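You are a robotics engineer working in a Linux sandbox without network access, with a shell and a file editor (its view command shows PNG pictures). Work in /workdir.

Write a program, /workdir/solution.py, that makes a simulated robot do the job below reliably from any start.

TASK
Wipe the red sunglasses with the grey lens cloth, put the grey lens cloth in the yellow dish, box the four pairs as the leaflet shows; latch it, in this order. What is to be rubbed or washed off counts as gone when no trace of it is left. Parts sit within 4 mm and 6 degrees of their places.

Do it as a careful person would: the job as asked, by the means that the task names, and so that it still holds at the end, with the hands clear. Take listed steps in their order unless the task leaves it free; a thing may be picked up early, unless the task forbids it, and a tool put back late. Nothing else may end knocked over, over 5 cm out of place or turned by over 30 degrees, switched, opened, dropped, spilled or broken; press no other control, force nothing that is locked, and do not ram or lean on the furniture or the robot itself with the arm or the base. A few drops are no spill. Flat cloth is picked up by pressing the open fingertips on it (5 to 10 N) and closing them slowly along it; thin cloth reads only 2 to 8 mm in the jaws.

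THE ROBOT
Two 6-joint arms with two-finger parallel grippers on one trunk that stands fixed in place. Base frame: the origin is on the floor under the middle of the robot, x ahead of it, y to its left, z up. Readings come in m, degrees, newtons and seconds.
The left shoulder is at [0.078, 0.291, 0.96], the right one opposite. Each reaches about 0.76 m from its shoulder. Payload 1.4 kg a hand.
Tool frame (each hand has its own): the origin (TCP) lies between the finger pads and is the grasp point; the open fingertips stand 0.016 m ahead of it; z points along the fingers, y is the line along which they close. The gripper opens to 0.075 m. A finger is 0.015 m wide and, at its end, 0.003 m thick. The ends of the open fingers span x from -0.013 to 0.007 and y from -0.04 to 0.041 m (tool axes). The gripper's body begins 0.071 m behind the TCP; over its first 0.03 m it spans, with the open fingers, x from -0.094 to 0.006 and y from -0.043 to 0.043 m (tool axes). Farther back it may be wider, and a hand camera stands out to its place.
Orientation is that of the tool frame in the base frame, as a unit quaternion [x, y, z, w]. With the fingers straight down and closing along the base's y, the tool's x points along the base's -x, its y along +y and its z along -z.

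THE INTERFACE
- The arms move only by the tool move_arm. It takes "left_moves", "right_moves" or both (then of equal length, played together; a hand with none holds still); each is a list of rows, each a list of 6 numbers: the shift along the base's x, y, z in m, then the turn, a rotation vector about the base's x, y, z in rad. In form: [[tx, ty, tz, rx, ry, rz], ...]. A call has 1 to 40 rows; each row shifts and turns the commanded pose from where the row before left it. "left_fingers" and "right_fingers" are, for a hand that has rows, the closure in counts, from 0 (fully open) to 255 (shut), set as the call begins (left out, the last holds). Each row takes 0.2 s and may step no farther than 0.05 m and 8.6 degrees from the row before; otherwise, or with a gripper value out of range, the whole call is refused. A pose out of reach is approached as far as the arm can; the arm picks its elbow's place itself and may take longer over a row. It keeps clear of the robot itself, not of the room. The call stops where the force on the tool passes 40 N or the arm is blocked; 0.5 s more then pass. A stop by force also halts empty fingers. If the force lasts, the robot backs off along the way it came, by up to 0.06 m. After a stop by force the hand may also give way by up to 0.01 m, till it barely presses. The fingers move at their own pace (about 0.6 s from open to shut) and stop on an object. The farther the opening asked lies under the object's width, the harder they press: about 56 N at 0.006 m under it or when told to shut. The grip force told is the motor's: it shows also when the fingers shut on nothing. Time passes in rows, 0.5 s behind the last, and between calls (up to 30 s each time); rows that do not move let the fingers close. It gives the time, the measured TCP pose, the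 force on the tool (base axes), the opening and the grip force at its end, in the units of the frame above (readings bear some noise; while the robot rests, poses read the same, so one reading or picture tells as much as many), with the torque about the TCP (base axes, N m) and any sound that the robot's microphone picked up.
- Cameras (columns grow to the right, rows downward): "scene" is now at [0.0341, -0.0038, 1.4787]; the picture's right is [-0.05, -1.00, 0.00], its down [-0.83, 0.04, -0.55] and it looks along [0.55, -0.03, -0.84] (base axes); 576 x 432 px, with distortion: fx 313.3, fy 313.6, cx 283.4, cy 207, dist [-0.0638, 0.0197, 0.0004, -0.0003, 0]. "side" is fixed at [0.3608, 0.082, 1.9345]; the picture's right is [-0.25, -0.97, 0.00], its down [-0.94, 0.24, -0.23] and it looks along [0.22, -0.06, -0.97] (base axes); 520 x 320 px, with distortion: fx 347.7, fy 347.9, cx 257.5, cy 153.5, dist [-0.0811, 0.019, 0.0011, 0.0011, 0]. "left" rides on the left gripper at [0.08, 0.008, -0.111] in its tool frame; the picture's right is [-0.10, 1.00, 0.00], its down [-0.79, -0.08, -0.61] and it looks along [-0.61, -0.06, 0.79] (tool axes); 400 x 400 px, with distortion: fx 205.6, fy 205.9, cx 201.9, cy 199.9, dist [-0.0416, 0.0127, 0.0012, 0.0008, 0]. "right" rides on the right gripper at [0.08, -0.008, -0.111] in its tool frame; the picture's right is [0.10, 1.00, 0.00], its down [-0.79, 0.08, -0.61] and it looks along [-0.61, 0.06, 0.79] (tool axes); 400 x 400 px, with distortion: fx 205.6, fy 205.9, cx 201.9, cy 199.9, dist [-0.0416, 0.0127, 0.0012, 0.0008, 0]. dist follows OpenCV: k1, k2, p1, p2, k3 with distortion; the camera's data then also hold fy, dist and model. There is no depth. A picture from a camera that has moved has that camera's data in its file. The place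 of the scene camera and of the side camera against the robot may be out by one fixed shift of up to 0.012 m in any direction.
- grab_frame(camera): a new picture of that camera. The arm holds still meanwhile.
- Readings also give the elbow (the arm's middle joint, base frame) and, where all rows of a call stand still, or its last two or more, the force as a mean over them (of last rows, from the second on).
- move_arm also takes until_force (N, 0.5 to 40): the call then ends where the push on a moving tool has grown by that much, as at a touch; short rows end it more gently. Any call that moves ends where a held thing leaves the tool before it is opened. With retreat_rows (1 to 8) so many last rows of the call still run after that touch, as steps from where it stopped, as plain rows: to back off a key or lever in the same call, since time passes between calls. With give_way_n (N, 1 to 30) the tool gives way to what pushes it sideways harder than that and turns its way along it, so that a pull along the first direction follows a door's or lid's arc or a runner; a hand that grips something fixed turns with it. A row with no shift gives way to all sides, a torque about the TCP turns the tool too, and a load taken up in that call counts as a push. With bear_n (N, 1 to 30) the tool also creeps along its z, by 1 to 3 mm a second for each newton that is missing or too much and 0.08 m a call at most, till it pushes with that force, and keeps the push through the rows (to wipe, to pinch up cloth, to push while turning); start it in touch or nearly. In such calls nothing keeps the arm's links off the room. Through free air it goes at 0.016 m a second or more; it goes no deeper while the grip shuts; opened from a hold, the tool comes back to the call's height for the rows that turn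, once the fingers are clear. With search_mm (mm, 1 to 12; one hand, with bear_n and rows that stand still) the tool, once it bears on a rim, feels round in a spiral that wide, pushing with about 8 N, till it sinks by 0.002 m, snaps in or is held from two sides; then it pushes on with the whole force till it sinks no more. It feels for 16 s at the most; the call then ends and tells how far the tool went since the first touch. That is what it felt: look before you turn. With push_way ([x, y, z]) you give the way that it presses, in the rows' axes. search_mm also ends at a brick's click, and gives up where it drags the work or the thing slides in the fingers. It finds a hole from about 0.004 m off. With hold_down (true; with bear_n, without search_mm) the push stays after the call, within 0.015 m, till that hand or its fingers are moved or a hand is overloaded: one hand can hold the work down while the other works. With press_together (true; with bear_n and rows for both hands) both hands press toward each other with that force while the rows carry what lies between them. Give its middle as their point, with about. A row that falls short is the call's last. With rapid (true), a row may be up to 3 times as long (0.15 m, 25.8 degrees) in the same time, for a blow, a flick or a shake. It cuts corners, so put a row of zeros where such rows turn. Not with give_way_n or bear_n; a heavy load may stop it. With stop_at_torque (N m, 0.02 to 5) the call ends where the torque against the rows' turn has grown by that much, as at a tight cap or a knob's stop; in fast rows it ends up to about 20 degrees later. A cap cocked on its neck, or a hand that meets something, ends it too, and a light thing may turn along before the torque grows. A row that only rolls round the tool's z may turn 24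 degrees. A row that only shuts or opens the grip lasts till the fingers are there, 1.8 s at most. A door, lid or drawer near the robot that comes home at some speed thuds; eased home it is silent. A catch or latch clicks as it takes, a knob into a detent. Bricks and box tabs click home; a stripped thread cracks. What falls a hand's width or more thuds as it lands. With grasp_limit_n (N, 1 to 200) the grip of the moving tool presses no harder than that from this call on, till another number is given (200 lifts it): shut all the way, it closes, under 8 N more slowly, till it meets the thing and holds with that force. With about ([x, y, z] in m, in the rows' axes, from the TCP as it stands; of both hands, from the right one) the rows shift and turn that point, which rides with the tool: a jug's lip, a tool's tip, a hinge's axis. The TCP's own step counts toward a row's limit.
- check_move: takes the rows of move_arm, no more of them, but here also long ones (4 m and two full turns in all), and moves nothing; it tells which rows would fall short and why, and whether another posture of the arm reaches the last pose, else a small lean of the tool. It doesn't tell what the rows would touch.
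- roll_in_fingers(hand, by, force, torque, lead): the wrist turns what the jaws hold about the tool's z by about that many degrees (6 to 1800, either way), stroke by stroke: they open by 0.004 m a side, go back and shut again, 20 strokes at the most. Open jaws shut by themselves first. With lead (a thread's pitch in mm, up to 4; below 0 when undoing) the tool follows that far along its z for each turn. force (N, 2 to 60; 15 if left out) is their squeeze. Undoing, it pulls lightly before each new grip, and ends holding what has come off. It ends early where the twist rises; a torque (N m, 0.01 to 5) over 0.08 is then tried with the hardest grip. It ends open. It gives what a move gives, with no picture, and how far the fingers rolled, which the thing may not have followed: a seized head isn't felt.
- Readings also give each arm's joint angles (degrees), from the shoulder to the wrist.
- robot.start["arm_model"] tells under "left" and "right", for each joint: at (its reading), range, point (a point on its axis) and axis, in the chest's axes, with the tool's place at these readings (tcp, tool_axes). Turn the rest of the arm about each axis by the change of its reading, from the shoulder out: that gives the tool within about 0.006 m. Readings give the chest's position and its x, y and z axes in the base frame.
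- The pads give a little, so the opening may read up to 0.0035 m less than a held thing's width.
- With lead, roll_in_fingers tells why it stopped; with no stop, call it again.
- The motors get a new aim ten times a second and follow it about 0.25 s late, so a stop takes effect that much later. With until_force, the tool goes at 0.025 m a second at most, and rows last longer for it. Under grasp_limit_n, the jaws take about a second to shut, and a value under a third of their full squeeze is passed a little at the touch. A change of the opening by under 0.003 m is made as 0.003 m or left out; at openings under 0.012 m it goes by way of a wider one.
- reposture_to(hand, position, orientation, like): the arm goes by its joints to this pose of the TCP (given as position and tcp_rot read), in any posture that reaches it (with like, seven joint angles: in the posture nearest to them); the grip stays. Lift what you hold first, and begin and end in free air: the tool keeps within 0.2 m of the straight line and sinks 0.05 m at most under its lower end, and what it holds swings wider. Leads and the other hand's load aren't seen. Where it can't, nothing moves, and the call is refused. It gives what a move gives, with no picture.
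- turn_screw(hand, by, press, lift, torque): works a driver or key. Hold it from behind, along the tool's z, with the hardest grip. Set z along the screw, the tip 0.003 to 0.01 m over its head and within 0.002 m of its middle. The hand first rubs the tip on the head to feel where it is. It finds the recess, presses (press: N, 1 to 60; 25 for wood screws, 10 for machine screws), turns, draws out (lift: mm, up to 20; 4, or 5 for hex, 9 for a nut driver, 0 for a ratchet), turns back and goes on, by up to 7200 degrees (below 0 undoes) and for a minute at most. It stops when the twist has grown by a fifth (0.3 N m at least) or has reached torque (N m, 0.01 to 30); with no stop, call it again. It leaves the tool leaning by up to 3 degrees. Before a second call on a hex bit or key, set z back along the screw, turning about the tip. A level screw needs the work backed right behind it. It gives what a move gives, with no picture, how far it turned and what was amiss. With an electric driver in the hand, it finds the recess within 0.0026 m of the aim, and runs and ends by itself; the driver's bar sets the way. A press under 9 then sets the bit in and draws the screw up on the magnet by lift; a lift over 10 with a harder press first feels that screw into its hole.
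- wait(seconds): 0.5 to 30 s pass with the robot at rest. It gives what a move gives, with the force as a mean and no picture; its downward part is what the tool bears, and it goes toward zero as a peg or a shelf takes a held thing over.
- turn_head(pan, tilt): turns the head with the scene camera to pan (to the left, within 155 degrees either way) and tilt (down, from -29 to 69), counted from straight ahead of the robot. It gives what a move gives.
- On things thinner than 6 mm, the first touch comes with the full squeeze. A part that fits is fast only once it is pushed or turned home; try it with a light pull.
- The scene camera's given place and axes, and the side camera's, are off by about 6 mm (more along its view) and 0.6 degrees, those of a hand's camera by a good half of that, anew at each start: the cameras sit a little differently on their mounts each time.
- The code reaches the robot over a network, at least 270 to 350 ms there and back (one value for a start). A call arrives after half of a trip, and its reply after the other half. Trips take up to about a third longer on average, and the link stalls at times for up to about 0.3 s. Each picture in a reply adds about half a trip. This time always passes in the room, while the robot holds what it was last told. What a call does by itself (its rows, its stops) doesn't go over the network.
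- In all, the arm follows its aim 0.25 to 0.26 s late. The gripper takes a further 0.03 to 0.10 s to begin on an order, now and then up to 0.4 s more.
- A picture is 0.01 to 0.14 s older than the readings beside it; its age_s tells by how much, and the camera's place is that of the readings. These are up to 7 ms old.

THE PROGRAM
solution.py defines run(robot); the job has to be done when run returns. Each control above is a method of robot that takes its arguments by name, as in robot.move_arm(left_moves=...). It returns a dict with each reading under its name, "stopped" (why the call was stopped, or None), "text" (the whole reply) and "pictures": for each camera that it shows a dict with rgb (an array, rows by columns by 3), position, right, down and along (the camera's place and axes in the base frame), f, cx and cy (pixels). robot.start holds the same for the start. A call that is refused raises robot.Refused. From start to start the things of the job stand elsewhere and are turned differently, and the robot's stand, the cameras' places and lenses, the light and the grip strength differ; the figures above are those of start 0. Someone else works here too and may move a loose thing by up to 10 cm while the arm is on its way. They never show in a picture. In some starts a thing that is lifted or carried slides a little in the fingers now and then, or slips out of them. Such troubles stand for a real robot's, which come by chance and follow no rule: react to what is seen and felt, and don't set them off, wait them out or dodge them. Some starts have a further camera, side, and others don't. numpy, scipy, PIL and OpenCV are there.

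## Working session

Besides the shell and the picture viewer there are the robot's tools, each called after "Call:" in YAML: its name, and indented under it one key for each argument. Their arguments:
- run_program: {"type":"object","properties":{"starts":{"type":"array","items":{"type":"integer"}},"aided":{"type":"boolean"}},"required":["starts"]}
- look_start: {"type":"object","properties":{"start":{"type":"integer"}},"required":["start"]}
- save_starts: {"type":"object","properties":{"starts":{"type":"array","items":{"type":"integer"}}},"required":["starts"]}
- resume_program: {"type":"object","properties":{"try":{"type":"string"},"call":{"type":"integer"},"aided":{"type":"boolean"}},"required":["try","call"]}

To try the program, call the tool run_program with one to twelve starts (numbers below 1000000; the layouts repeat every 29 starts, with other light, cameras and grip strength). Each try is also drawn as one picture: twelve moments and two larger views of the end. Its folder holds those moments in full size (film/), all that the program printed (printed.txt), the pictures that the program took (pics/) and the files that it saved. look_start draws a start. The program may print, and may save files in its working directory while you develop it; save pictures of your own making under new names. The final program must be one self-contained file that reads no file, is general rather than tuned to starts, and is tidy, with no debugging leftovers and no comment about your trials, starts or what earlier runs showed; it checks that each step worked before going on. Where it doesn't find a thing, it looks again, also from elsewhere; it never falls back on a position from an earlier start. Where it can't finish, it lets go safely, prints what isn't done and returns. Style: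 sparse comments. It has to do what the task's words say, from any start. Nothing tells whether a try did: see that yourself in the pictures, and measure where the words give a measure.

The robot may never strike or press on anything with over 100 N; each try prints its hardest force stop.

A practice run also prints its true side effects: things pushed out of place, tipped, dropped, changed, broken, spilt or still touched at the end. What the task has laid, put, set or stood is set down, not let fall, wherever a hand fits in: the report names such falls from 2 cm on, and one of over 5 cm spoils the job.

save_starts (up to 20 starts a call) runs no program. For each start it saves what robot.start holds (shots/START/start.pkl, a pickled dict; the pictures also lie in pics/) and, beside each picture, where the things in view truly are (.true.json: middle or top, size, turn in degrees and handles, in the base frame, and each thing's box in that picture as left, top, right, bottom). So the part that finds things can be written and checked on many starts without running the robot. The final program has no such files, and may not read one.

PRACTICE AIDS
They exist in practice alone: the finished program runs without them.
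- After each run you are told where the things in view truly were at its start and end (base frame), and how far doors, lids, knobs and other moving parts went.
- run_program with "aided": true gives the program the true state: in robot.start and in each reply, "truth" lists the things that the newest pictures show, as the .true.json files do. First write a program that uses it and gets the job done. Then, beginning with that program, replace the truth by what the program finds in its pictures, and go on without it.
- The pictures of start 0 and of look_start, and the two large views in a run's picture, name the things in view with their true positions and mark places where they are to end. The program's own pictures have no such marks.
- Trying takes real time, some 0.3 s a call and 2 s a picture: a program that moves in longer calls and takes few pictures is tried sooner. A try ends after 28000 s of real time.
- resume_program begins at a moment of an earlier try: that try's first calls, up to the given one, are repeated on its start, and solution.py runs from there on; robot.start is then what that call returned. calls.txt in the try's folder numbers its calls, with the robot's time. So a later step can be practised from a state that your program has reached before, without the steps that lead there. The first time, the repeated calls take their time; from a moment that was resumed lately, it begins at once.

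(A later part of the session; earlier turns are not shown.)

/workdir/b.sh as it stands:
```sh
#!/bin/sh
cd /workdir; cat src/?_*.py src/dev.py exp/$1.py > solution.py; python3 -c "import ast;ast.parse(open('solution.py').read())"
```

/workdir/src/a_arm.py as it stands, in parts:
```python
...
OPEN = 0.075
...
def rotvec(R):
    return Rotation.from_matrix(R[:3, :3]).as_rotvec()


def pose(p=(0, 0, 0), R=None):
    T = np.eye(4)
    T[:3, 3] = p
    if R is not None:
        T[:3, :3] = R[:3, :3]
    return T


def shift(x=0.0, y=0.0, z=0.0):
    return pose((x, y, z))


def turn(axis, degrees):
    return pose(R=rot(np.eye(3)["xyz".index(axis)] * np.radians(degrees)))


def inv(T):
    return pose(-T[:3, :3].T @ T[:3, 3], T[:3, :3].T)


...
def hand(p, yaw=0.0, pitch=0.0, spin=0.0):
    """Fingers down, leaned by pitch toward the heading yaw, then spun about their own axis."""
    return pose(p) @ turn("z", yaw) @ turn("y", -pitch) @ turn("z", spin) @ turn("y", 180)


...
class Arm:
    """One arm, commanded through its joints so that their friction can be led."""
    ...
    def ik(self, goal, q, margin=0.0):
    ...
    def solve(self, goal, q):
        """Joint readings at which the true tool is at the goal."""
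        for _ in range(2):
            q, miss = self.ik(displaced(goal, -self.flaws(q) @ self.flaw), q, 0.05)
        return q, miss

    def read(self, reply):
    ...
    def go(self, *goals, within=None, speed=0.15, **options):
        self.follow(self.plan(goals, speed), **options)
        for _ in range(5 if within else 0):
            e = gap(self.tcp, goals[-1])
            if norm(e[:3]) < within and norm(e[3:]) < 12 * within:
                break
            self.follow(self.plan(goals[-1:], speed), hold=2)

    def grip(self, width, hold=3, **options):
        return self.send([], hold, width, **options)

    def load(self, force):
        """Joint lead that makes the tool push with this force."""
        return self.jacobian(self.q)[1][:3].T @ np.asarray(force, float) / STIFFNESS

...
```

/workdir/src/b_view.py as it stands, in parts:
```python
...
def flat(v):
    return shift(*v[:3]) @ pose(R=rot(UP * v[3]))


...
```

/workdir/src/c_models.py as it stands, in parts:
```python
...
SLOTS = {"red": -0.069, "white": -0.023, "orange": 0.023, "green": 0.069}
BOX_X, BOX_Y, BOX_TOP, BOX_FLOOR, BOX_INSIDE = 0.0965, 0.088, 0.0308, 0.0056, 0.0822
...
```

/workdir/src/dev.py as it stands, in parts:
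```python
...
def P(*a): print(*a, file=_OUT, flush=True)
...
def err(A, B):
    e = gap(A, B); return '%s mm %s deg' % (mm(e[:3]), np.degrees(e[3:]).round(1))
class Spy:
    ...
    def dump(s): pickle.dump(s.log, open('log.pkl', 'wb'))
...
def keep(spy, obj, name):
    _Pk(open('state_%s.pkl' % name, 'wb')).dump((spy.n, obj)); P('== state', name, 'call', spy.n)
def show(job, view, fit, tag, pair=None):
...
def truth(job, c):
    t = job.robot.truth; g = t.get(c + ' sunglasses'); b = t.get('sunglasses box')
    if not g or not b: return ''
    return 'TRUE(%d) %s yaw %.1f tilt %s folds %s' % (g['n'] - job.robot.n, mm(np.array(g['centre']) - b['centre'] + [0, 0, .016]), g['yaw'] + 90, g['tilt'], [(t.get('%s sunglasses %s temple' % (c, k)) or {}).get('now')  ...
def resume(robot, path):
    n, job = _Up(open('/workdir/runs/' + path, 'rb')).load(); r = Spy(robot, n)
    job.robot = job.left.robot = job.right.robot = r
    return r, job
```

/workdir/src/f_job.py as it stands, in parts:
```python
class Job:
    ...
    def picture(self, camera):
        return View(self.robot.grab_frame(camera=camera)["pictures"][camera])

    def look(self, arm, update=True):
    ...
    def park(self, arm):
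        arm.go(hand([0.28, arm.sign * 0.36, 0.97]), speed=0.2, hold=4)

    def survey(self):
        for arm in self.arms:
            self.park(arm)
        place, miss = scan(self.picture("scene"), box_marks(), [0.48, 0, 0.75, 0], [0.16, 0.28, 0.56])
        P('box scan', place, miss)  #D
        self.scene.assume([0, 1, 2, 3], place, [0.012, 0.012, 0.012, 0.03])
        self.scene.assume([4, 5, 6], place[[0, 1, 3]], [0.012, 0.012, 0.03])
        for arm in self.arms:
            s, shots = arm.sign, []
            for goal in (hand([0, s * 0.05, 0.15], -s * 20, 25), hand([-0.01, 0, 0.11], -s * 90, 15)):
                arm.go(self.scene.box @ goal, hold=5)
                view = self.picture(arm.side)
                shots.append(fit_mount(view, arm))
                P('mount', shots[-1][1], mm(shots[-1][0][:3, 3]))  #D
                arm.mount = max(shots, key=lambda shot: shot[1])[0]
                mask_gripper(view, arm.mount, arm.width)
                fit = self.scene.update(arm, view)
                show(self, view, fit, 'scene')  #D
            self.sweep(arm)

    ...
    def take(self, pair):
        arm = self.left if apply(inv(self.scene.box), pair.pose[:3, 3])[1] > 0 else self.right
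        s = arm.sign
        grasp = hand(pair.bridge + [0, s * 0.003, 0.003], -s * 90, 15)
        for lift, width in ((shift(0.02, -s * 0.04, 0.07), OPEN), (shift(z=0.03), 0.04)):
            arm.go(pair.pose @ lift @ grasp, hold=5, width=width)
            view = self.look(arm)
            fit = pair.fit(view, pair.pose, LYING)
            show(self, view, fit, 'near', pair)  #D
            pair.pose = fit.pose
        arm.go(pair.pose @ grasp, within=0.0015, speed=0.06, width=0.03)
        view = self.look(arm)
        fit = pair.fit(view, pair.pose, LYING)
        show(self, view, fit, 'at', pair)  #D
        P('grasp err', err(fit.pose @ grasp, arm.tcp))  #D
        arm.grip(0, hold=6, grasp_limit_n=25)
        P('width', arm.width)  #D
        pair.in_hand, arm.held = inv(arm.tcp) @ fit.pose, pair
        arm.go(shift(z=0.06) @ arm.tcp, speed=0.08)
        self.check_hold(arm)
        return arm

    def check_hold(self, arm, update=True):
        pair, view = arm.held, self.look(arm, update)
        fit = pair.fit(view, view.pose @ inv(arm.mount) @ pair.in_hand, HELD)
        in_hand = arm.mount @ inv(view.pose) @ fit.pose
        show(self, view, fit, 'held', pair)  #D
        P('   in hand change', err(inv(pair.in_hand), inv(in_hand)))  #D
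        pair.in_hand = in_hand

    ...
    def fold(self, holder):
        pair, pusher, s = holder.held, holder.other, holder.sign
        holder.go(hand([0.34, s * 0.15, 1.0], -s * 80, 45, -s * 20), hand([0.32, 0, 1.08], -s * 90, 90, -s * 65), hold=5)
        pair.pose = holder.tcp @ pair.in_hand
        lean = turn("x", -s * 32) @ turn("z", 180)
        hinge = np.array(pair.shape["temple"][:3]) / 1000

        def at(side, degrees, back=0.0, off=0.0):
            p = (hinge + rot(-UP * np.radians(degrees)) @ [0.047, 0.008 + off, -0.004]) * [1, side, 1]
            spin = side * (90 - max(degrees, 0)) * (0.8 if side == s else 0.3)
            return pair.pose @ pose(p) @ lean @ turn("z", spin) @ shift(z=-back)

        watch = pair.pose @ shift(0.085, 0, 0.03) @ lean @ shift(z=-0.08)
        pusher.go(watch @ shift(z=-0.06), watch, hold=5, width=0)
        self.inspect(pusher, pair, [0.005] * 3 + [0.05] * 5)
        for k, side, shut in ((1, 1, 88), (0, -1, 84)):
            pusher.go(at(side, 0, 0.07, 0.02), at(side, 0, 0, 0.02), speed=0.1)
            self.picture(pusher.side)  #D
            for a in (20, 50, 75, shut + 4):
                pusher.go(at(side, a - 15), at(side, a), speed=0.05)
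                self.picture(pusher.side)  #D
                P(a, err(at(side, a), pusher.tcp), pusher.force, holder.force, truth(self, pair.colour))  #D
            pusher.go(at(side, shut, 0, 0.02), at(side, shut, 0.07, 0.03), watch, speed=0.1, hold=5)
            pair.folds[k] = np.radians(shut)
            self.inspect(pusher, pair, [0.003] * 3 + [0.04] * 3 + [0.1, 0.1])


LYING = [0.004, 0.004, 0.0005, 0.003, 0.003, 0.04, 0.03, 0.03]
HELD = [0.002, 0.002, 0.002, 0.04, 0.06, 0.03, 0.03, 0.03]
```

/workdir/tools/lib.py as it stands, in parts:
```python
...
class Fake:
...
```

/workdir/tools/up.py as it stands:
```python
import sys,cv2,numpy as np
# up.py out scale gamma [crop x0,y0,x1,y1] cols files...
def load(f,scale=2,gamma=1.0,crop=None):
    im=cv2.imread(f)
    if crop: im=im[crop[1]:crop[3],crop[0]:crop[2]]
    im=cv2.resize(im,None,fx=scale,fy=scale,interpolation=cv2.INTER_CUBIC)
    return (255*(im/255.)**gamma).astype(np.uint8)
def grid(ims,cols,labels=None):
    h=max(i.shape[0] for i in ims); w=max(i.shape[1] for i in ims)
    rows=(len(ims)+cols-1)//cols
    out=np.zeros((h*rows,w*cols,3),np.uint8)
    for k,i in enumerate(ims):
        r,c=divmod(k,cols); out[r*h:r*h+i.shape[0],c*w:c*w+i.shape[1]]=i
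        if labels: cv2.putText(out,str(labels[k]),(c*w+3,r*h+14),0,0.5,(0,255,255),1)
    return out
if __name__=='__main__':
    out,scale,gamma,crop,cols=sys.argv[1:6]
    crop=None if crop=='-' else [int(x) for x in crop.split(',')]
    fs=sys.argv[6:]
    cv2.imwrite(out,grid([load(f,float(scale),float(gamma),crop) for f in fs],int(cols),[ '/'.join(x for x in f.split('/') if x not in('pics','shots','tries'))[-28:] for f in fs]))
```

View /workdir/v/a.png

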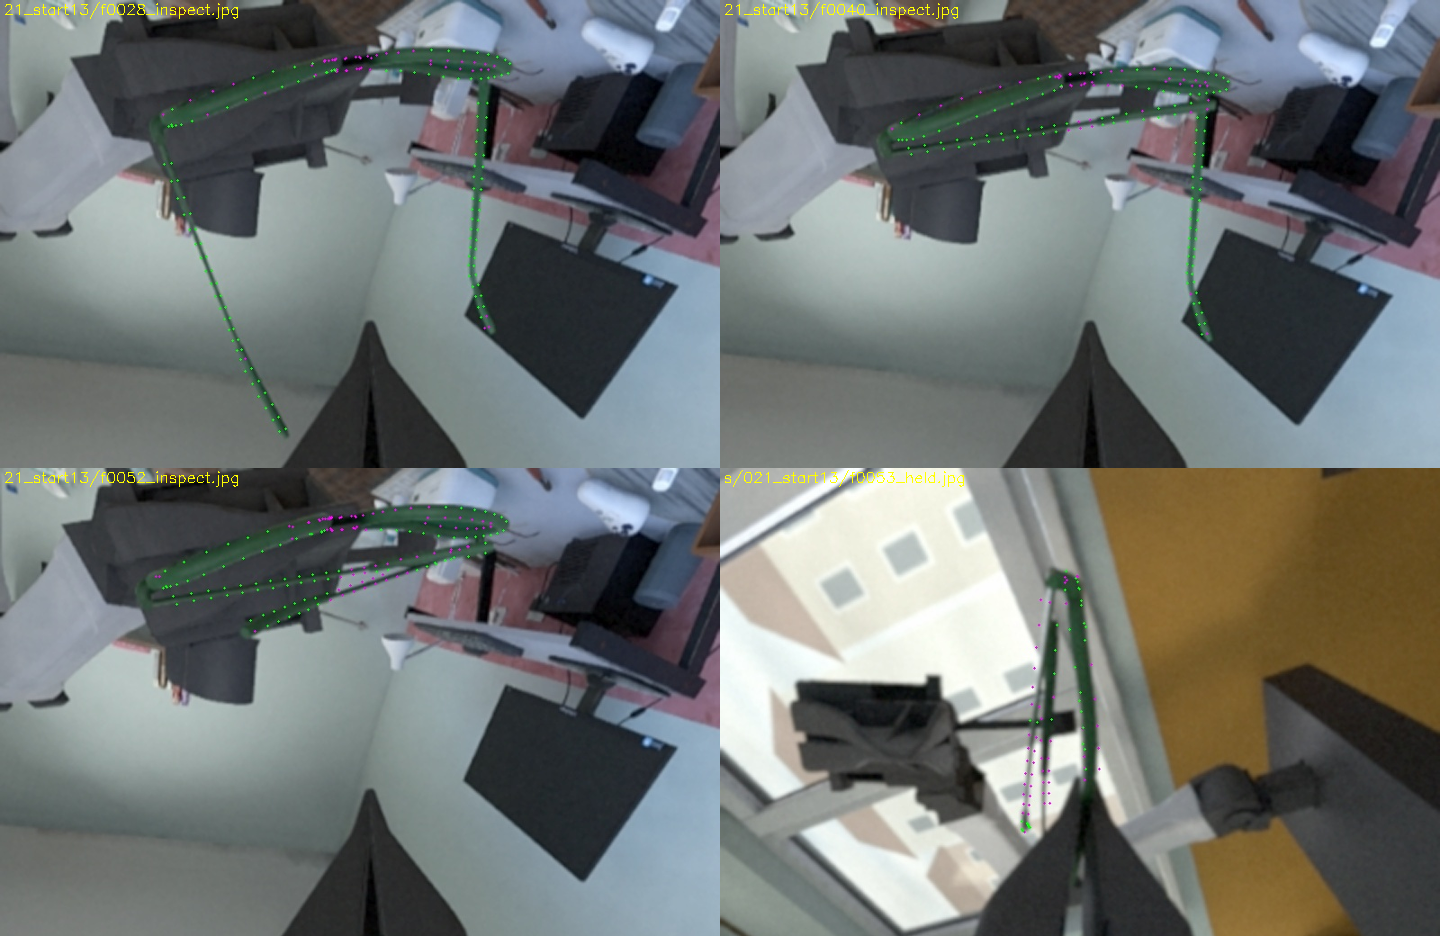

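```bash
cd /workdir && python3 - <<'EOF'
f=open('src/f_job.py').read()
i=f.index('\n\nLYING')
f=f[:i]+'''        pusher.go(watch @ shift(z=-0.06), hand([0.28, -s * 0.36, 0.97]), speed=0.2)

    def stow(self, arm):
        pair, s = arm.held, arm.sign

        def above(height):
            return self.scene.box @ shift(SLOTS[pair.colour] - 0.0025, 0, BOX_FLOOR + height) @ inv(pair.in_hand)

        arm.go(hand([0.34, s * 0.05, 1.0], -s * 90, 45, -s * 20), above(0.08), above(0.04), hold=5)
        self.check_hold(arm)
        arm.go(above(0.012), speed=0.05, within=0.0015, hold=4)
        self.check_hold(arm)
        arm.go(above(0.003), speed=0.03, within=0.0012)
        P('above', err(above(0.003), arm.tcp))  #D
        arm.go(above(-0.0015), speed=0.02)
        P('down', err(above(0), arm.tcp))  #D
        self.check_hold(arm)  #D
        arm.grip(arm.width + 0.008, hold=4)
        pair.pose, arm.held = arm.tcp @ pair.in_hand, None
        arm.go(shift(z=0.04) @ arm.tcp, speed=0.05, hold=0)
        arm.go(pair.pose @ hand([0.03, s * 0.0, 0.085], -s * 25, 10), width=OPEN, hold=5)
        view = self.look(arm)
        fit = pair.fit(view, pair.pose, [0.003, 0.003, 0.001, 0.01, 0.08, 0.04, 0.03, 0.03], self.scene.box)
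        show(self, view, fit, 'stowed', pair)  #D
'''+f[i:]
i=f.index("        for lift, width in"); j=f.index("        arm.grip(0, hold=6")
f=f[:i]+'''        arm.go(shift(z=0.12) @ pair.pose @ hand([0.03, 0, 0], 0, 10), hold=5, width=OPEN)
        view = self.look(arm)
        fit = pair.fit(view, flat([*pair.pose[:2, 3], self.scene.x[2], rotvec(pair.pose)[2]]), LYING)
        show(self, view, fit, 'near', pair)  #D
        pair.pose = fit.pose
        arm.go(shift(z=0.07) @ pair.pose @ grasp, shift(z=0.03) @ pair.pose @ grasp, width=0.03)
        arm.go(pair.pose @ grasp, within=0.0015, speed=0.06)
        P('grasp err', err(fit.pose @ grasp, arm.tcp))  #D
'''+f[j:]
f=f.replace('''            self.picture(pusher.side)  #D
            for a in (20, 50, 75, shut + 4):
                pusher.go(at(side, a - 15), at(side, a), speed=0.05)
                self.picture(pusher.side)  #D
                P(a, err(at(side, a), pusher.tcp), pusher.force, holder.force, truth(self, pair.colour))  #D
''','''            pusher.go(*(at(side, a) for a in np.linspace(0, shut + 5, 8)), speed=0.06)
            P('pushed', err(at(side, shut + 5), pusher.tcp), pusher.force, holder.force)  #D
''')
f=f.replace("fit = pair.fit(view, view.pose @ inv(arm.mount) @ pair.in_hand, HELD)","fit = pair.fit(view, view.pose @ inv(arm.mount) @ pair.in_hand, HELD, self.scene.box)")
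open('src/f_job.py','w').write(f)
EOF
cat > exp/t3.py <<'EOF'
def run(robot):
    r,J=resume(robot,'019_start13/state_surveyed.pkl')
    try:
        for p in J.pairs.values():
            A=J.take(p); J.fold(A); keep(r,J,'folded_'+p.colour); J.stow(A); J.park(A)
            keep(r,J,'stowed_'+p.colour)
        J.picture('scene')
    except Exception: P(traceback.format_exc())
    finally: r.dump()
EOF
./b.sh t3
```

```text
(no output)
```

Call:
resume_program:
  try: "019_start13"
  call: 16
  aided: true

```text
start 13: the program ran to its end; ended at 111 s after 24 calls; force stops 0; side effects: co green is still touched; picture: runs/022_start13/film.png
truly, at the start (base frame, m): red sunglasses middle [0.426, 0.195, 0.776], turned -90.0 degrees; dish top [0.686, 0.219, 0.754], turned -90.0 degrees; green sunglasses middle [0.426, -0.195, 0.776], turned -90.0 degrees; orange sunglasses middle [0.423, 0.365, 0.775], turned -90.0 degrees; white sunglasses middle [0.426, -0.37, 0.776], turned -90.0 degrees; red sunglasses right temple middle [0.515, 0.27, 0.775], turned to 0.0 degrees (shut 88.0, open 0.0); orange sunglasses left temple middle [0.51, 0.301, 0.776], turned to 0.0 degrees (shut 84.0, open 0.0); red sunglasses left temple middle [0.515, 0.12, 0.775], turned to 0.0 degrees (shut 84.0, open 0.0); sunglasses box middle [0.487, 0.0, 0.769], turned -90.0 degrees; padded display board middle [0.487, 0.0, 0.751], turned -90.0 degrees; green sunglasses right temple middle [0.515, -0.12, 0.776], turned to 0.0 degrees (shut 88.0, open 0.0); orange sunglasses right temple middle [0.51, 0.429, 0.776], turned to 0.0 degrees (shut 88.0, open 0.0); brass clasp middle [0.63, 0.0, 0.991], turned to 90.0 degrees (shut 0.0, open 90.0); sunglasses box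 lid middle [0.623, 0.0, 0.877], turned to 100.0 degrees (shut 0.0, open 100.0); green sunglasses left temple middle [0.515, -0.27, 0.776], turned to 0.0 degrees (shut 84.0, open 0.0); white sunglasses right temple middle [0.515, -0.295, 0.775], turned to 0.0 degrees (shut 88.0, open 0.0)
truly, at the end (base frame, m): red sunglasses middle [0.426, 0.195, 0.776], turned -90.0 degrees; dish top [0.686, 0.219, 0.754], turned -90.0 degrees; green sunglasses middle [0.326, 0.023, 1.081], turned -17.0 degrees; orange sunglasses middle [0.423, 0.365, 0.775], turned -90.0 degrees; white sunglasses middle [0.426, -0.37, 0.776], turned -90.0 degrees; green sunglasses right temple middle [0.334, 0.021, 1.086], turned to 88.5 degrees (shut 88.0, open 0.0); green sunglasses left temple middle [0.328, 0.023, 1.097], turned to 83.5 degrees (shut 84.0, open 0.0); orange sunglasses left temple middle [0.51, 0.301, 0.776], turned to 0.0 degrees (shut 84.0, open 0.0); orange sunglasses right temple middle [0.51, 0.429, 0.776], turned to 0.0 degrees (shut 88.0, open 0.0); red sunglasses right temple middle [0.515, 0.27, 0.775], turned to 0.0 degrees (shut 88.0, open 0.0); brass clasp middle [0.63, 0.0, 0.992], turned to 90.0 degrees (shut 0.0, open 90.0); sunglasses box middle [0.487, 0.0, 0.769], turned -90.0 degrees; sunglasses box lid middle [0.623, 0.0, 0.877], turned to 100.0 degrees (shut 0.0, open 100.0); padded display board middle [0.487, 0.0, 0.751], turned -90.0 degrees; red sunglasses left temple middle [0.515, 0.12, 0.775], turned to 0.0 degrees (shut 84.0, open 0.0)
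truly, parts that move: red sunglasses right temple turns from 88 (shut) to 0 (open) degrees: 0 at the start, 0 to 0 on the way, 0 at the end; orange sunglasses left temple turns from 84 (shut) to 0 (open) degrees: 0 at the start, 0 to 0 on the way, 0 at the end; red sunglasses left temple turns from 84 (shut) to 0 (open) degrees: 0 at the start, 0 to 0 on the way, 0 at the end; green sunglasses right temple turns from 88 (shut) to 0 (open) degrees: 0 at the start, 0 to 88.5 on the way, 88.5 at the end; orange sunglasses right temple turns from 88 (shut) to 0 (open) degrees: 0 at the start, 0 to 0 on the way, 0 at the end; brass clasp turns from 0 (shut) to 90 (open) degrees: 90 at the start, 90 to 90 on the way, 90 at the end; sunglasses box lid turns from 0 (shut) to 100 (open) degrees: 100 at the start, 100 to 100 on the way, 100 at the end; green sunglasses left temple turns from 84 (shut) to 0 (open) degrees: 0 at the start, 0 to 83.5 on the way, 83.5 at the end
```

```bash
cd /workdir && grep -v " scene " runs/022_start13/out.txt | cut -c1-190
```

```text
18 near 148/0.91 green rel box [ -61.2 -194.9    0.1] [0.  0.  0.1] folds [-0.  0.] | TRUE(0) [ -61. -195.   23.] yaw 0.0 tilt 0 folds [0.0, 0.0]
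grasp err [1.4 0.7 0.8] mm [-0.1 -0.3  0.2] deg
width 0.0031
28 held 59/0.65 green rel box [ -57.6 -195.6   59.2] [ 0.  -4.2  1. ] folds [-0.  0.] | TRUE(0) [ -59. -195.   81.] yaw 1.0 tilt 5 folds [0.0, 0.0]
   in hand change [-0.   1.8  0.6] mm [ 0.2  4.  -0.9] deg
31 inspect 129/0.75 green rel box [-152.1   44.5  325.4] [ 67.1 -59.6  38.1] folds [-1. -0.] | TRUE(0) [-157.   21.  328.] yaw 72.0 tilt 86 folds [-0.0, 0.1]
     [0.8 6.1 4.6] mm [ 1.7 -0.3 -1.9] deg
pushed [ 0.  -0.5  4.1] mm [-0.4 -0.5 -0.2] deg [-0.5 -1.5  1.4] [ 0.2 -0.1  2.5]
35 inspect 118/0.70 green rel box [-150.6   46.9  324.7] [ 67.1 -59.7  38. ] folds [-2. 88.] | TRUE(0) [-157.   21.  327.] yaw 72.0 tilt 86 folds [-0.0, 88.5]
     [ 1.5  2.4 -0.8] mm [ 0.   0.  -0.1] deg
pushed [2.4 0.1 3.8] mm [-0.1 -0.8  0.1] deg [ 3.5 -0.9  2.7] [-0.3  0.7  2.2]
39 inspect 93/0.54 green rel box [-153.2   48.2  325.2] [ 66.4 -60.2  37.8] folds [84. 88.] | TRUE(0) [-161.   23.  328.] yaw 73.0 tilt 87 folds [83.5, 88.5]
     [-2.6  1.3  0.5] mm [-0.2 -0.3 -0.7] deg
== state folded_green call 40
Traceback (most recent call last):
  File "solution.py", line 871, in run
    A=J.take(p); J.fold(A); keep(r,J,'folded_'+p.colour); J.stow(A); J.park(A)
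                                                          ~~~~~~^^^
  File "solution.py", line 787, in stow
    arm.go(hand([0.34, s * 0.05, 1.0], -s * 90, 45, -s * 20), above(0.08), above(0.04), hold=5)
    ~~~~~~^^^^^^^^^^^^^^^^^^^^^^^^^^^^^^^^^^^^^^^^^^^^^^^^^^^^^^^^^^^^^^^^^^^^^^^^^^^^^^^^^^^^^
  File "solution.py", line 199, in go
    self.follow(self.plan(goals, speed), **options)
                ~~~~~~~~~^^^^^^^^^^^^^^
  File "solution.py", line 195, in plan
    raise Failed("the %s hand can't reach %s" % (self.side, start[:3, 3].round(2)))
<run_path>.Failed: the right hand can't reach [ 0.55 -0.    0.84]
```

```bash
cd /workdir && cat > /tmp/t.py <<'EOF'
import sys; sys.path.insert(0,'/workdir/tools')
from lib import *
st=pickle.load(open('shots/0/start.pkl','rb'))
a=Arm(Fake(st),'right'); s=-1
for lean in(15,25,30,35,40):
  for tilt in(0,5,12):
    o=''
    for h in(0,.02,.04,.08):
        G=shift(.487+.069-.0025,0,.7586+h)@turn('y',4-tilt)
        T=G@hand([-.0085,s*.003,.037],-s*90,lean)
        q,m=a.ik(T,np.radians([30,30,60,60,90,50]),.05); o+=' | %s %.0f'%(np.degrees(q).round().astype(int)[1:5],m*1000)
    print(lean,tilt,o)
EOF
python3 /tmp/t.py
```

```text
15 0  | [86  5 83 75] 38 | [72 29 69 75] 31 | [72 25 76 75] 43 | [69 22 77 75] 34
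15 5  | [84  8 78 78] 21 | [84  5 81 78] 23 | [82  5 83 78] 27 | [69 22 77 78] 28
15 12  | [73 31 61 82] 0 | [74 24 67 82] 0 | [78 12 75 82] 1 | [77  5 83 82] 11
25 0  | [78 22 70 66] 21 | [75 22 72 66] 23 | [78 12 78 66] 23 | [78  5 85 66] 31
25 5  | [83 10 73 69] 1 | [84  5 78 69] 6 | [72 24 69 69] 9 | [69 22 74 69] 18
25 12  | [63 51 46 72] 0 | [62 49 49 72] 0 | [61 46 53 72] 0 | [62 36 63 72] 0
30 0  | [78 22 68 62] 12 | [73 27 67 62] 13 | [73 24 71 62] 18 | [76  9 82 62] 26
30 5  | [72 34 58 64] 0 | [72 29 63 64] 0 | [75 19 70 64] 0 | [67 26 70 64] 8
30 12  | [60 58 40 68] 0 | [59 56 43 68] 0 | [58 53 47 68] 0 | [57 46 55 68] 0
35 0  | [85  8 73 57] 3 | [85  5 77 57] 7 | [82  5 79 57] 10 | [68 25 72 57] 17
35 5  | [68 44 51 59] 0 | [67 41 54 59] 0 | [66 37 59 59] 0 | [71 20 72 59] 0
35 12  | [58 63 34 63] 0 | [57 61 37 63] 0 | [56 59 41 63] 0 | [54 53 49 63] 0
40 0  | [74 31 59 53] 0 | [75 26 63 53] 0 | [79 14 72 53] 0 | [79  5 80 53] 9
40 5  | [65 51 44 55] 0 | [63 49 47 55] 0 | [62 46 51 55] 0 | [62 37 60 55] 0
40 12  | [57 68 29 58] 0 | [55 66 32 58] 0 | [54 64 36 58] 0 | [52 59 43 58] 0
```

```bash
cd /workdir && cat > tools/meet.py <<'EOF'
from lib import *
import itertools
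st=pickle.load(open('shots/0/start.pkl','rb'))
A={1:Arm(Fake(st),'left'),-1:Arm(Fake(st),'right')}
lo=np.array([-140,-60,15,-88,5,-118]);hi=np.array([160,110,170,88,175,118])
def sol(a,T):
    q,m=a.ik(T,np.radians([30,10,110,-20,50,0])); d=np.degrees(q); return d.round().astype(int),round(np.minimum(d-lo,hi-d).min() if m<1e-3 else -50)
s=1;res=[]
for x0,y0,z0,yaw,pitch,spin in itertools.product((.3,.34),(-.04,0),(1.05,1.12,1.18),(80,90,100),(80,95,110,125),(-60,-40,-20,0,20)):
    H=hand([x0,y0,z0],-s*yaw,pitch,s*spin); G=H@inv(hand([-.0085,s*.004,.037],-s*90,36))
    q,m=sol(A[s],H)
    if m<15: continue
    r=[]
    for p,sp in[((.05,.10,.03),72),((.018,.0,.03),0),((.05,-.10,.03),-27),((.05,-.14,-.04),-27)]:
        r.append(sol(A[-s],G@shift(*p)@turn('x',-s*32)@turn('z',180+sp)))
        if r[-1][1]<5: break
    res.append((min([m]+[k[1] for k in r]),x0,y0,z0,yaw,pitch,spin,q,*[k[0] for k in r]))
for r in sorted(res,key=lambda r:-r[0])[:12]: print(*r)
EOF
time python3 tools/meet.py
```

```text
4 0.3 0 1.12 100 95 -60 [ 29 -12 141 -55  20 -46] [ 24  16 107 -27  30  97] [ 26 -13 121 -13  33  26] [ 26 -31 114  12  33  -1] [  2 -34 110  33   9 -16]
4 0.3 0 1.18 100 95 -60 [ 29 -16 131 -39  20 -46] [ 24  13  96 -13  30  97] [ 26 -13 107   1  33  26] [ 26 -25  96  25  33  -1] [  2 -26  91  45   9 -16]
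4 0.34 -0.04 1.05 80 95 -40 [ 39   0 144 -61  49 -36] [ 21  40  98 -35   9 109]
4 0.34 -0.04 1.12 80 95 -40 [ 39  -9 134 -41  49 -36] [ 21  33  92 -22   9 109]
4 0.34 -0.04 1.18 80 95 -40 [ 39 -13 123 -27  49 -36] [ 21  30  83 -10   9 109]
4 0.34 0 1.05 80 95 -60 [ 34  -4 152 -65  44 -55] [ 26  40  84 -20  13  89] [ 22  11 110 -11   9  11]
4 0.34 0 1.05 80 95 -40 [ 32  -5 149 -62  42 -34] [ 25  44  93 -38  13 114]
4 0.34 0 1.12 80 95 -60 [ 34 -15 142 -43  44 -55] [26 37 74 -7 13 89] [22  9 96  5  9 11]
4 0.34 0 1.12 80 95 -40 [ 32 -15 139 -41  42 -34] [ 25  37  87 -25  13 114]
4 0.34 0 1.18 80 95 -60 [ 34 -19 130 -28  44 -55] [26 37 60  7 13 89] [22 10 81 19  9 11]
4 0.34 0 1.18 80 95 -40 [ 32 -18 127 -26  42 -34] [ 25  33  79 -14  13 114]
3 0.3 0 1.12 80 95 -40 [ 37 -24 144 -37  47 -35] [ 28  30  99 -32  15 115]
real	0m16.970s
user	0m16.671s
sys	0m0.132s
```

```bash
cd /workdir && cat > tools/meet.py <<'EOF'
from lib import *
import itertools
st=pickle.load(open('shots/0/start.pkl','rb'))
A={1:Arm(Fake(st),'left'),-1:Arm(Fake(st),'right')}
lo=np.array([-140,-70,15,-88,5,-118]);hi=np.array([160,110,172,88,175,118])
def sol(a,T):
    q,m=a.ik(T,np.radians([30,10,110,-20,50,0])); d=np.degrees(q); return d.round().astype(int),round(np.minimum(d-lo,hi-d).min() if m<1e-3 else -50)
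s=1;res=[]
for x0,y0,z0,yaw,pitch,spin in itertools.product((.26,.3,.34),(-.04,0,.03),(1.05,1.12),(90,97,104),(70,80,90,100),(-100,-85,-70)):
    H=hand([x0,y0,z0],-s*yaw,pitch,s*spin); G=H@inv(hand([-.0085,s*.004,.037],-s*90,35))@turn('y',-4)
    q,m=sol(A[s],H)
    if m<12: continue
    r=[]
    for p,sp in[((.05,.10,.03),80),((.018,.03,.03),45),((.05,-.10,.03),-20),((.06,-.13,-.0),-20)]:
        r.append(sol(A[-s],G@shift(*p)@turn('x',-s*42)@turn('y',-10)@turn('z',180+sp)))
        if r[-1][1]<5: break
    res.append((min([m]+[k[1] for k in r]),x0,y0,z0,yaw,pitch,spin,q,*[k[0] for k in r]))
for r in sorted(res,key=lambda r:-r[0])[:12]: print(*r)
EOF
time python3 tools/meet.py
```

```text
25 0.3 -0.04 1.12 97 90 -85 [ 38 -11 137 -36  31 -85] [22  5 94 13 37 64] [ 22 -12 111  13  38  29] [ 30 -43 115  38  45 -31] [ 13 -44 108  54  30 -43]
25 0.3 0 1.12 90 90 -85 [ 34 -21 144 -33  34 -85] [28 13 85 15 37 64] [ 29  -4 104  13  37  29] [ 34 -36 112  34  42 -33] [ 21 -37 107  48  30 -42]
24 0.26 0 1.12 97 90 -70 [ 36 -26 144 -28  29 -70] [ 29   5 102   6  41  80] [ 31 -12 114  10  43  46] [ 42 -36 107  38  53 -13] [ 30 -39 102  49  42 -19]
24 0.26 0.03 1.12 90 90 -70 [ 33 -36 148 -23  33 -70] [33 12 93  9 38 78] [ 35  -4 107  10  40  44] [ 42 -30 104  36  46 -17] [ 31 -32 100  48  36 -23]
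23 0.26 0 1.12 90 90 -85 [ 41 -30 149 -29  41 -85] [31  5 95 12 40 65] [ 32 -12 111  12  41  31] [ 44 -43 115  35  51 -29] [ 29 -45 110  48  37 -36]
23 0.3 0.03 1.12 90 90 -85 [ 28 -25 146 -31  28 -85] [32 16 81 14 40 66] [ 33  -1 102  10  41  31] [ 42 -33 112  29  50 -29] [ 32 -37 109  39  40 -34]
23 0.3 0.03 1.12 90 90 -70 [ 28 -26 144 -28  28 -70] [30 20 82 14 36 76] [31  3 99 13 36 42] [ 34 -23 100  37  39 -21] [ 24 -25  95  49  30 -29]
22 0.26 -0.04 1.12 97 100 -85 [ 44 -11 150 -65  38 -72] [27  1 91 31 46 56] [ 29 -15 105  32  48  23] [ 52 -39 102  52  68 -29] [ 42 -40  95  63  59 -34]
22 0.26 0 1.12 90 90 -70 [ 40 -30 146 -26  40 -70] [30  9 96 11 35 76] [ 30  -7 110  14  36  41] [ 34 -33 104  42  39 -21] [ 20 -32  97  60  27 -34]
21 0.26 -0.04 1.12 104 90 -70 [ 40 -16 138 -32  26 -70] [ 22  -4 110   6  41  80] [ 24 -20 120  12  43  46] [ 40 -43 109  42  58 -12] [ 24 -45 103  54  43 -19]
21 0.26 0 1.12 97 90 -85 [ 36 -26 147 -31  29 -85] [ 31   1 100   9  46  69] [ 34 -16 115   9  49  35] [ 57 -44 116  32  71 -22] [ 49 -49 113  42  63 -25]
21 0.26 0.03 1.12 90 90 -85 [ 34 -36 151 -25  34 -85] [35  8 91 10 43 67] [ 37  -8 109   9  45  33] [ 52 -39 115  30  59 -26] [ 42 -43 112  40  50 -29]
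real	0m13.397s
user	0m13.135s
sys	0m0.107s
```

```bash
cd /workdir && python3 - <<'EOF'
f=open('src/f_job.py').read()
f=f.replace("hand(pair.bridge + [0, s * 0.003, 0.003], -s * 90, 15)","hand(pair.bridge + [0, s * 0.006, 0.003], -s * 90, 35)")
f=f.replace("hand([0.32, 0, 1.08], -s * 90, 90, -s * 65)","hand([0.30, -s * 0.01, 1.12], -s * 92, 90, -s * 83)")
f=f.replace('turn("x", -s * 32) @ turn("z", 180)','turn("x", -s * 42) @ turn("y", -10) @ turn("z", 180)')
f=f.replace("spin = side * (90 - max(degrees, 0)) * (0.8 if side == s else 0.3)","spin = side * (80 - 0.45 * degrees if side == s else 20 - 0.22 * degrees)")
f=f.replace('''            return self.scene.box @ shift(SLOTS[pair.colour] - 0.0025, 0, BOX_FLOOR + height) @ inv(pair.in_hand)
''','''            for tilt in range(20):
                place = shift(SLOTS[pair.colour] - 0.0025, 0, BOX_FLOOR + height) @ turn("y", -tilt)
                goal = self.scene.box @ place @ inv(pair.in_hand)
                q, miss = arm.solve(goal, np.radians([30, 50, 70, 40, 60, -s * 50]))
                if miss < 0.001 and q[2] > np.radians(38):
                    break
            P('tilt', tilt, np.degrees(q).round())  #D
            return goal
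''')
f=f.replace("hand([0.03, s * 0.0, 0.085], -s * 25, 10)","hand([0.03, s * 0.0, 0.085], -s * 25, 30)")
f=f.replace("hand([-0.01, 0, 0.11], -s * 90, 15)","hand([-0.01, 0, 0.10], -s * 90, 30)")
open('src/f_job.py','w').write(f)
EOF
./b.sh t3
```

```text
(no output)
```

Call:
resume_program:
  try: "019_start13"
  call: 16
  aided: true

```text
start 13: the program ran to its end; ended at 154 s after 44 calls; force stops 0; side effects: co lid is still touched; picture: runs/023_start13/film.png
truly, at the start (base frame, m): red sunglasses middle [0.426, 0.195, 0.776], turned -90.0 degrees; dish top [0.686, 0.219, 0.754], turned -90.0 degrees; green sunglasses middle [0.426, -0.195, 0.776], turned -90.0 degrees; orange sunglasses middle [0.423, 0.365, 0.775], turned -90.0 degrees; white sunglasses middle [0.426, -0.37, 0.776], turned -90.0 degrees; red sunglasses right temple middle [0.515, 0.27, 0.775], turned to 0.0 degrees (shut 88.0, open 0.0); orange sunglasses left temple middle [0.51, 0.301, 0.776], turned to 0.0 degrees (shut 84.0, open 0.0); red sunglasses left temple middle [0.515, 0.12, 0.775], turned to 0.0 degrees (shut 84.0, open 0.0); sunglasses box middle [0.487, 0.0, 0.769], turned -90.0 degrees; padded display board middle [0.487, 0.0, 0.751], turned -90.0 degrees; green sunglasses right temple middle [0.515, -0.12, 0.776], turned to 0.0 degrees (shut 88.0, open 0.0); orange sunglasses right temple middle [0.51, 0.429, 0.776], turned to 0.0 degrees (shut 88.0, open 0.0); brass clasp middle [0.63, 0.0, 0.991], turned to 90.0 degrees (shut 0.0, open 90.0); sunglasses box lid middle [0.623, 0.0, 0.877], turned to 100.0 degrees (shut 0.0, open 100.0); green sunglasses left temple middle [0.515, -0.27, 0.776], turned to 0.0 degrees (shut 84.0,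 open 0.0); white sunglasses right temple middle [0.515, -0.295, 0.775], turned to 0.0 degrees (shut 88.0, open 0.0)
truly, at the end (base frame, m): red sunglasses middle [0.426, 0.195, 0.776], turned -90.0 degrees; dish top [0.686, 0.219, 0.754], turned -90.0 degrees; green sunglasses middle [0.569, 0.009, 0.783], turned -87.0 degrees; orange sunglasses middle [0.423, 0.365, 0.775], turned -90.0 degrees; white sunglasses middle [0.426, -0.37, 0.776], turned -90.0 degrees; sunglasses box lid middle [0.637, 0.001, 0.875], turned to 100.0 degrees (shut 0.0, open 100.0); green sunglasses left temple middle [0.584, 0.015, 0.782], turned to 83.5 degrees (shut 84.0, open 0.0); green sunglasses right temple middle [0.577, 0.004, 0.783], turned to 88.5 degrees (shut 88.0, open 0.0); brass clasp middle [0.65, 0.001, 0.989], turned to 89.9 degrees (shut 0.0, open 90.0); sunglasses box middle [0.495, 0.002, 0.774], turned -90.0 degrees; red sunglasses left temple middle [0.515, 0.12, 0.775], turned to 0.0 degrees (shut 84.0, open 0.0); padded display board middle [0.487, 0.0, 0.751], turned -90.0 degrees; yellow dish middle [0.686, 0.219, 0.759], turned -90.0 degrees; red sunglasses right temple middle [0.516, 0.27, 0.775], turned to 0.0 degrees (shut 88.0, open 0.0); silver sunglasses middle [0.819, 0.173, 0.767], turned -78.0 degrees; brown glasses case middle [0.811, 0.171, 0.76], turned -79.0 degrees
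truly, parts that move: red sunglasses right temple turns from 88 (shut) to 0 (open) degrees: 0 at the start, 0 to 0 on the way, 0 at the end; orange sunglasses left temple turns from 84 (shut) to 0 (open) degrees: 0 at the start, 0 to 0 on the way, 0 at the end; red sunglasses left temple turns from 84 (shut) to 0 (open) degrees: 0 at the start, 0 to 0 on the way, 0 at the end; green sunglasses right temple turns from 88 (shut) to 0 (open) degrees: 0 at the start, 0 to 88.5 on the way, 88.5 at the end; orange sunglasses right temple turns from 88 (shut) to 0 (open) degrees: 0 at the start, 0 to 0 on the way, 0 at the end; brass clasp turns from 0 (shut) to 90 (open) degrees: 90 at the start, 89.9 to 90 on the way, 89.9 at the end; sunglasses box lid turns from 0 (shut) to 100 (open) degrees: 100 at the start, 100 to 100 on the way, 100 at the end; green sunglasses left temple turns from 84 (shut) to 0 (open) degrees: 0 at the start, 0 to 83.5 on the way, 83.5 at the end
```

```bash
cd /workdir && grep -v " scene " runs/023_start13/out.txt | cut -c1-190
```

```text
18 near 152/0.92 green rel box [ -61.1 -194.8    0.1] [ 0. -0.  0.] folds [-0. -0.] | TRUE(0) [ -61. -195.   23.] yaw 0.0 tilt 0 folds [0.0, 0.0]
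grasp err [0.5 1.3 0.5] mm [ 0.1 -0.2  0.2] deg
width 0.0031
27 held 66/0.70 green rel box [ -54.4 -193.5   60.4] [ 0.4 -4.6  0.7] folds [-0.  0.] | TRUE(0) [ -56. -195.   83.] yaw 0.0 tilt 5 folds [-0.0, 0.0]
   in hand change [-1.  -0.2  0.9] mm [-0.5  4.3 -0.7] deg
30 inspect 131/0.72 green rel box [-167.1   51.1  363.5] [ 47.4 -78.3  39.5] folds [-0. -0.] | TRUE(0) [-177.   31.  366.] yaw 57.0 tilt 89 folds [-0.0, 0.0]
     [-0.6  3.4  3.7] mm [ 0.6 -0.2 -0.8] deg
pushed [-1.   0.1  2.5] mm [-0.3  0.1 -0.5] deg [0.  0.6 1.2] [ 0.8 -0.7  0.6]
34 inspect 123/0.71 green rel box [-167.6   52.8  361.6] [ 47.6 -78.   39.2] folds [-1. 88.] | TRUE(0) [-177.   31.  364.] yaw 57.0 tilt 88 folds [-0.0, 88.5]
     [-0.5  1.7 -1.8] mm [0.1 0.3 0. ] deg
pushed [ 0.5 -0.   5.1] mm [-0.6 -0.6 -0.1] deg [ 4.1 -1.   3.4] [1.  0.3 0.6]
38 inspect 112/0.61 green rel box [-171.    56.   362.3] [ 47.6 -78.3  40.5] folds [84. 88.] | TRUE(0) [-181.   33.  364.] yaw 58.0 tilt 89 folds [83.5, 88.5]
     [-3.4  3.2  0.6] mm [-0.5 -0.8  0.7] deg
== state folded_green call 39
tilt 10 [ 27.  60.  40.  59.  61. -62.]
tilt 8 [ 27.  64.  42.  55.  61. -62.]
41 held 37/0.38 green rel box [68.4  3.1 48.1] [ -0.  -13.8  -0.4] folds [84. 89.] | TRUE(0) [60.  4. 70.] yaw 0.0 tilt 8 folds [83.5, 88.5]
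   in hand change [-1.   0.5  0.7] mm [0.2 6.  0.9] deg
tilt 11 [ 26.  68.  39.  57.  59. -63.]
48 held 31/0.37 green rel box [67.7  1.1 20.6] [  0.3 -12.3   0.3] folds [84. 86.] | TRUE(0) [60.  1. 43.] yaw 1.0 tilt 6 folds [83.5, 88.5]
   in hand change [ 0.3  0.1 -0.2] mm [-0.2  1.1 -0.3] deg
tilt 12 [ 26.  68.  41.  55.  59. -63.]
   ! 49 move_arm None the right forearm leant on something, up to 4 N
   ! 50 move_arm None the right forearm leant on something, up to 5 N
   ! 51 move_arm stopped in row 5 (right hand): the arm was blocked (forearm on something outside); the commanded pose is now the measured one the right forearm leant on something, up to 11 
   ! 52 move_arm None the right forearm leant on something, up to 5 N stops so far: 1
   ! 53 move_arm None the right forearm leant on something, up to 4 N stops so far: 1
   ! 54 move_arm None stops so far: 1
tilt 12 [ 26.  68.  41.  55.  59. -63.]
above [ 8.8  4.  11.3] mm [ 1.2 -2.1 -0.2] deg
tilt 12 [ 26.  69.  41.  54.  59. -63.]
   ! 55 move_arm None the right forearm leant on something, up to 8 N stops so far: 1
tilt 12 [ 26.  69.  41.  54.  59. -63.]
down [ 8.8  7.2 12.6] mm [ 1.7 -2.8  0.2] deg
56 held 41/0.43 green rel box [78.   6.9 18.3] [  1.9 -15.6   0.8] folds [84. 89.] | TRUE(0) [69.  5. 40.] yaw 1.0 tilt 8 folds [83.5, 88.5]
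   in hand change [0.2 0.1 0. ] mm [-0.1  0.8 -0.7] deg
   ! 57 move_arm None the right forearm leant on something, up to 8 N stops so far: 1
   ! 58 move_arm None the right forearm leant on something, up to 5 N stops so far: 1
   ! 59 move_arm None stops so far: 1
60 stowed 43/0.46 green rel box [76.4  5.  14.8] [1.7 0.1 3. ] folds [84. 92.] | TRUE(0) [74.  7. 25.] yaw 3.0 tilt 3 folds [83.5, 88.5]
Traceback (most recent call last):
  File "solution.py", line 878, in run
    A=J.take(p); J.fold(A); keep(r,J,'folded_'+p.colour); J.stow(A); J.park(A)
                                                                     ~~~~~~^^^
  File "solution.py", line 683, in park
    arm.go(hand([0.28, arm.sign * 0.36, 0.97]), speed=0.2, hold=4)
    ~~~~~~^^^^^^^^^^^^^^^^^^^^^^^^^^^^^^^^^^^^^^^^^^^^^^^^^^^^^^^^
  File "solution.py", line 199, in go
    self.follow(self.plan(goals, speed), **options)
                ~~~~~~~~~^^^^^^^^^^^^^^
  File "solution.py", line 195, in plan
    raise Failed("the %s hand can't reach %s" % (self.side, start[:3, 3].round(2)))
<run_path>.Failed: the right hand can't reach [ 0.28 -0.36  0.97]
```

```bash
cd /workdir && ls runs/023_start13/film; d=runs/023_start13; python3 tools/up.py v/a.png 0.6 1 - 3 $d/f0027_held.jpg $d/f0041_held.jpg $d/f0048_held.jpg
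```

```text
00_38s.png
01_44s.png
02_56s.png
03_63s.png
04_75s.png
05_82s.png
06_102s.png
07_109s.png
08_123s.png
09_131s.png
10_147s.png
11_154s.png
```

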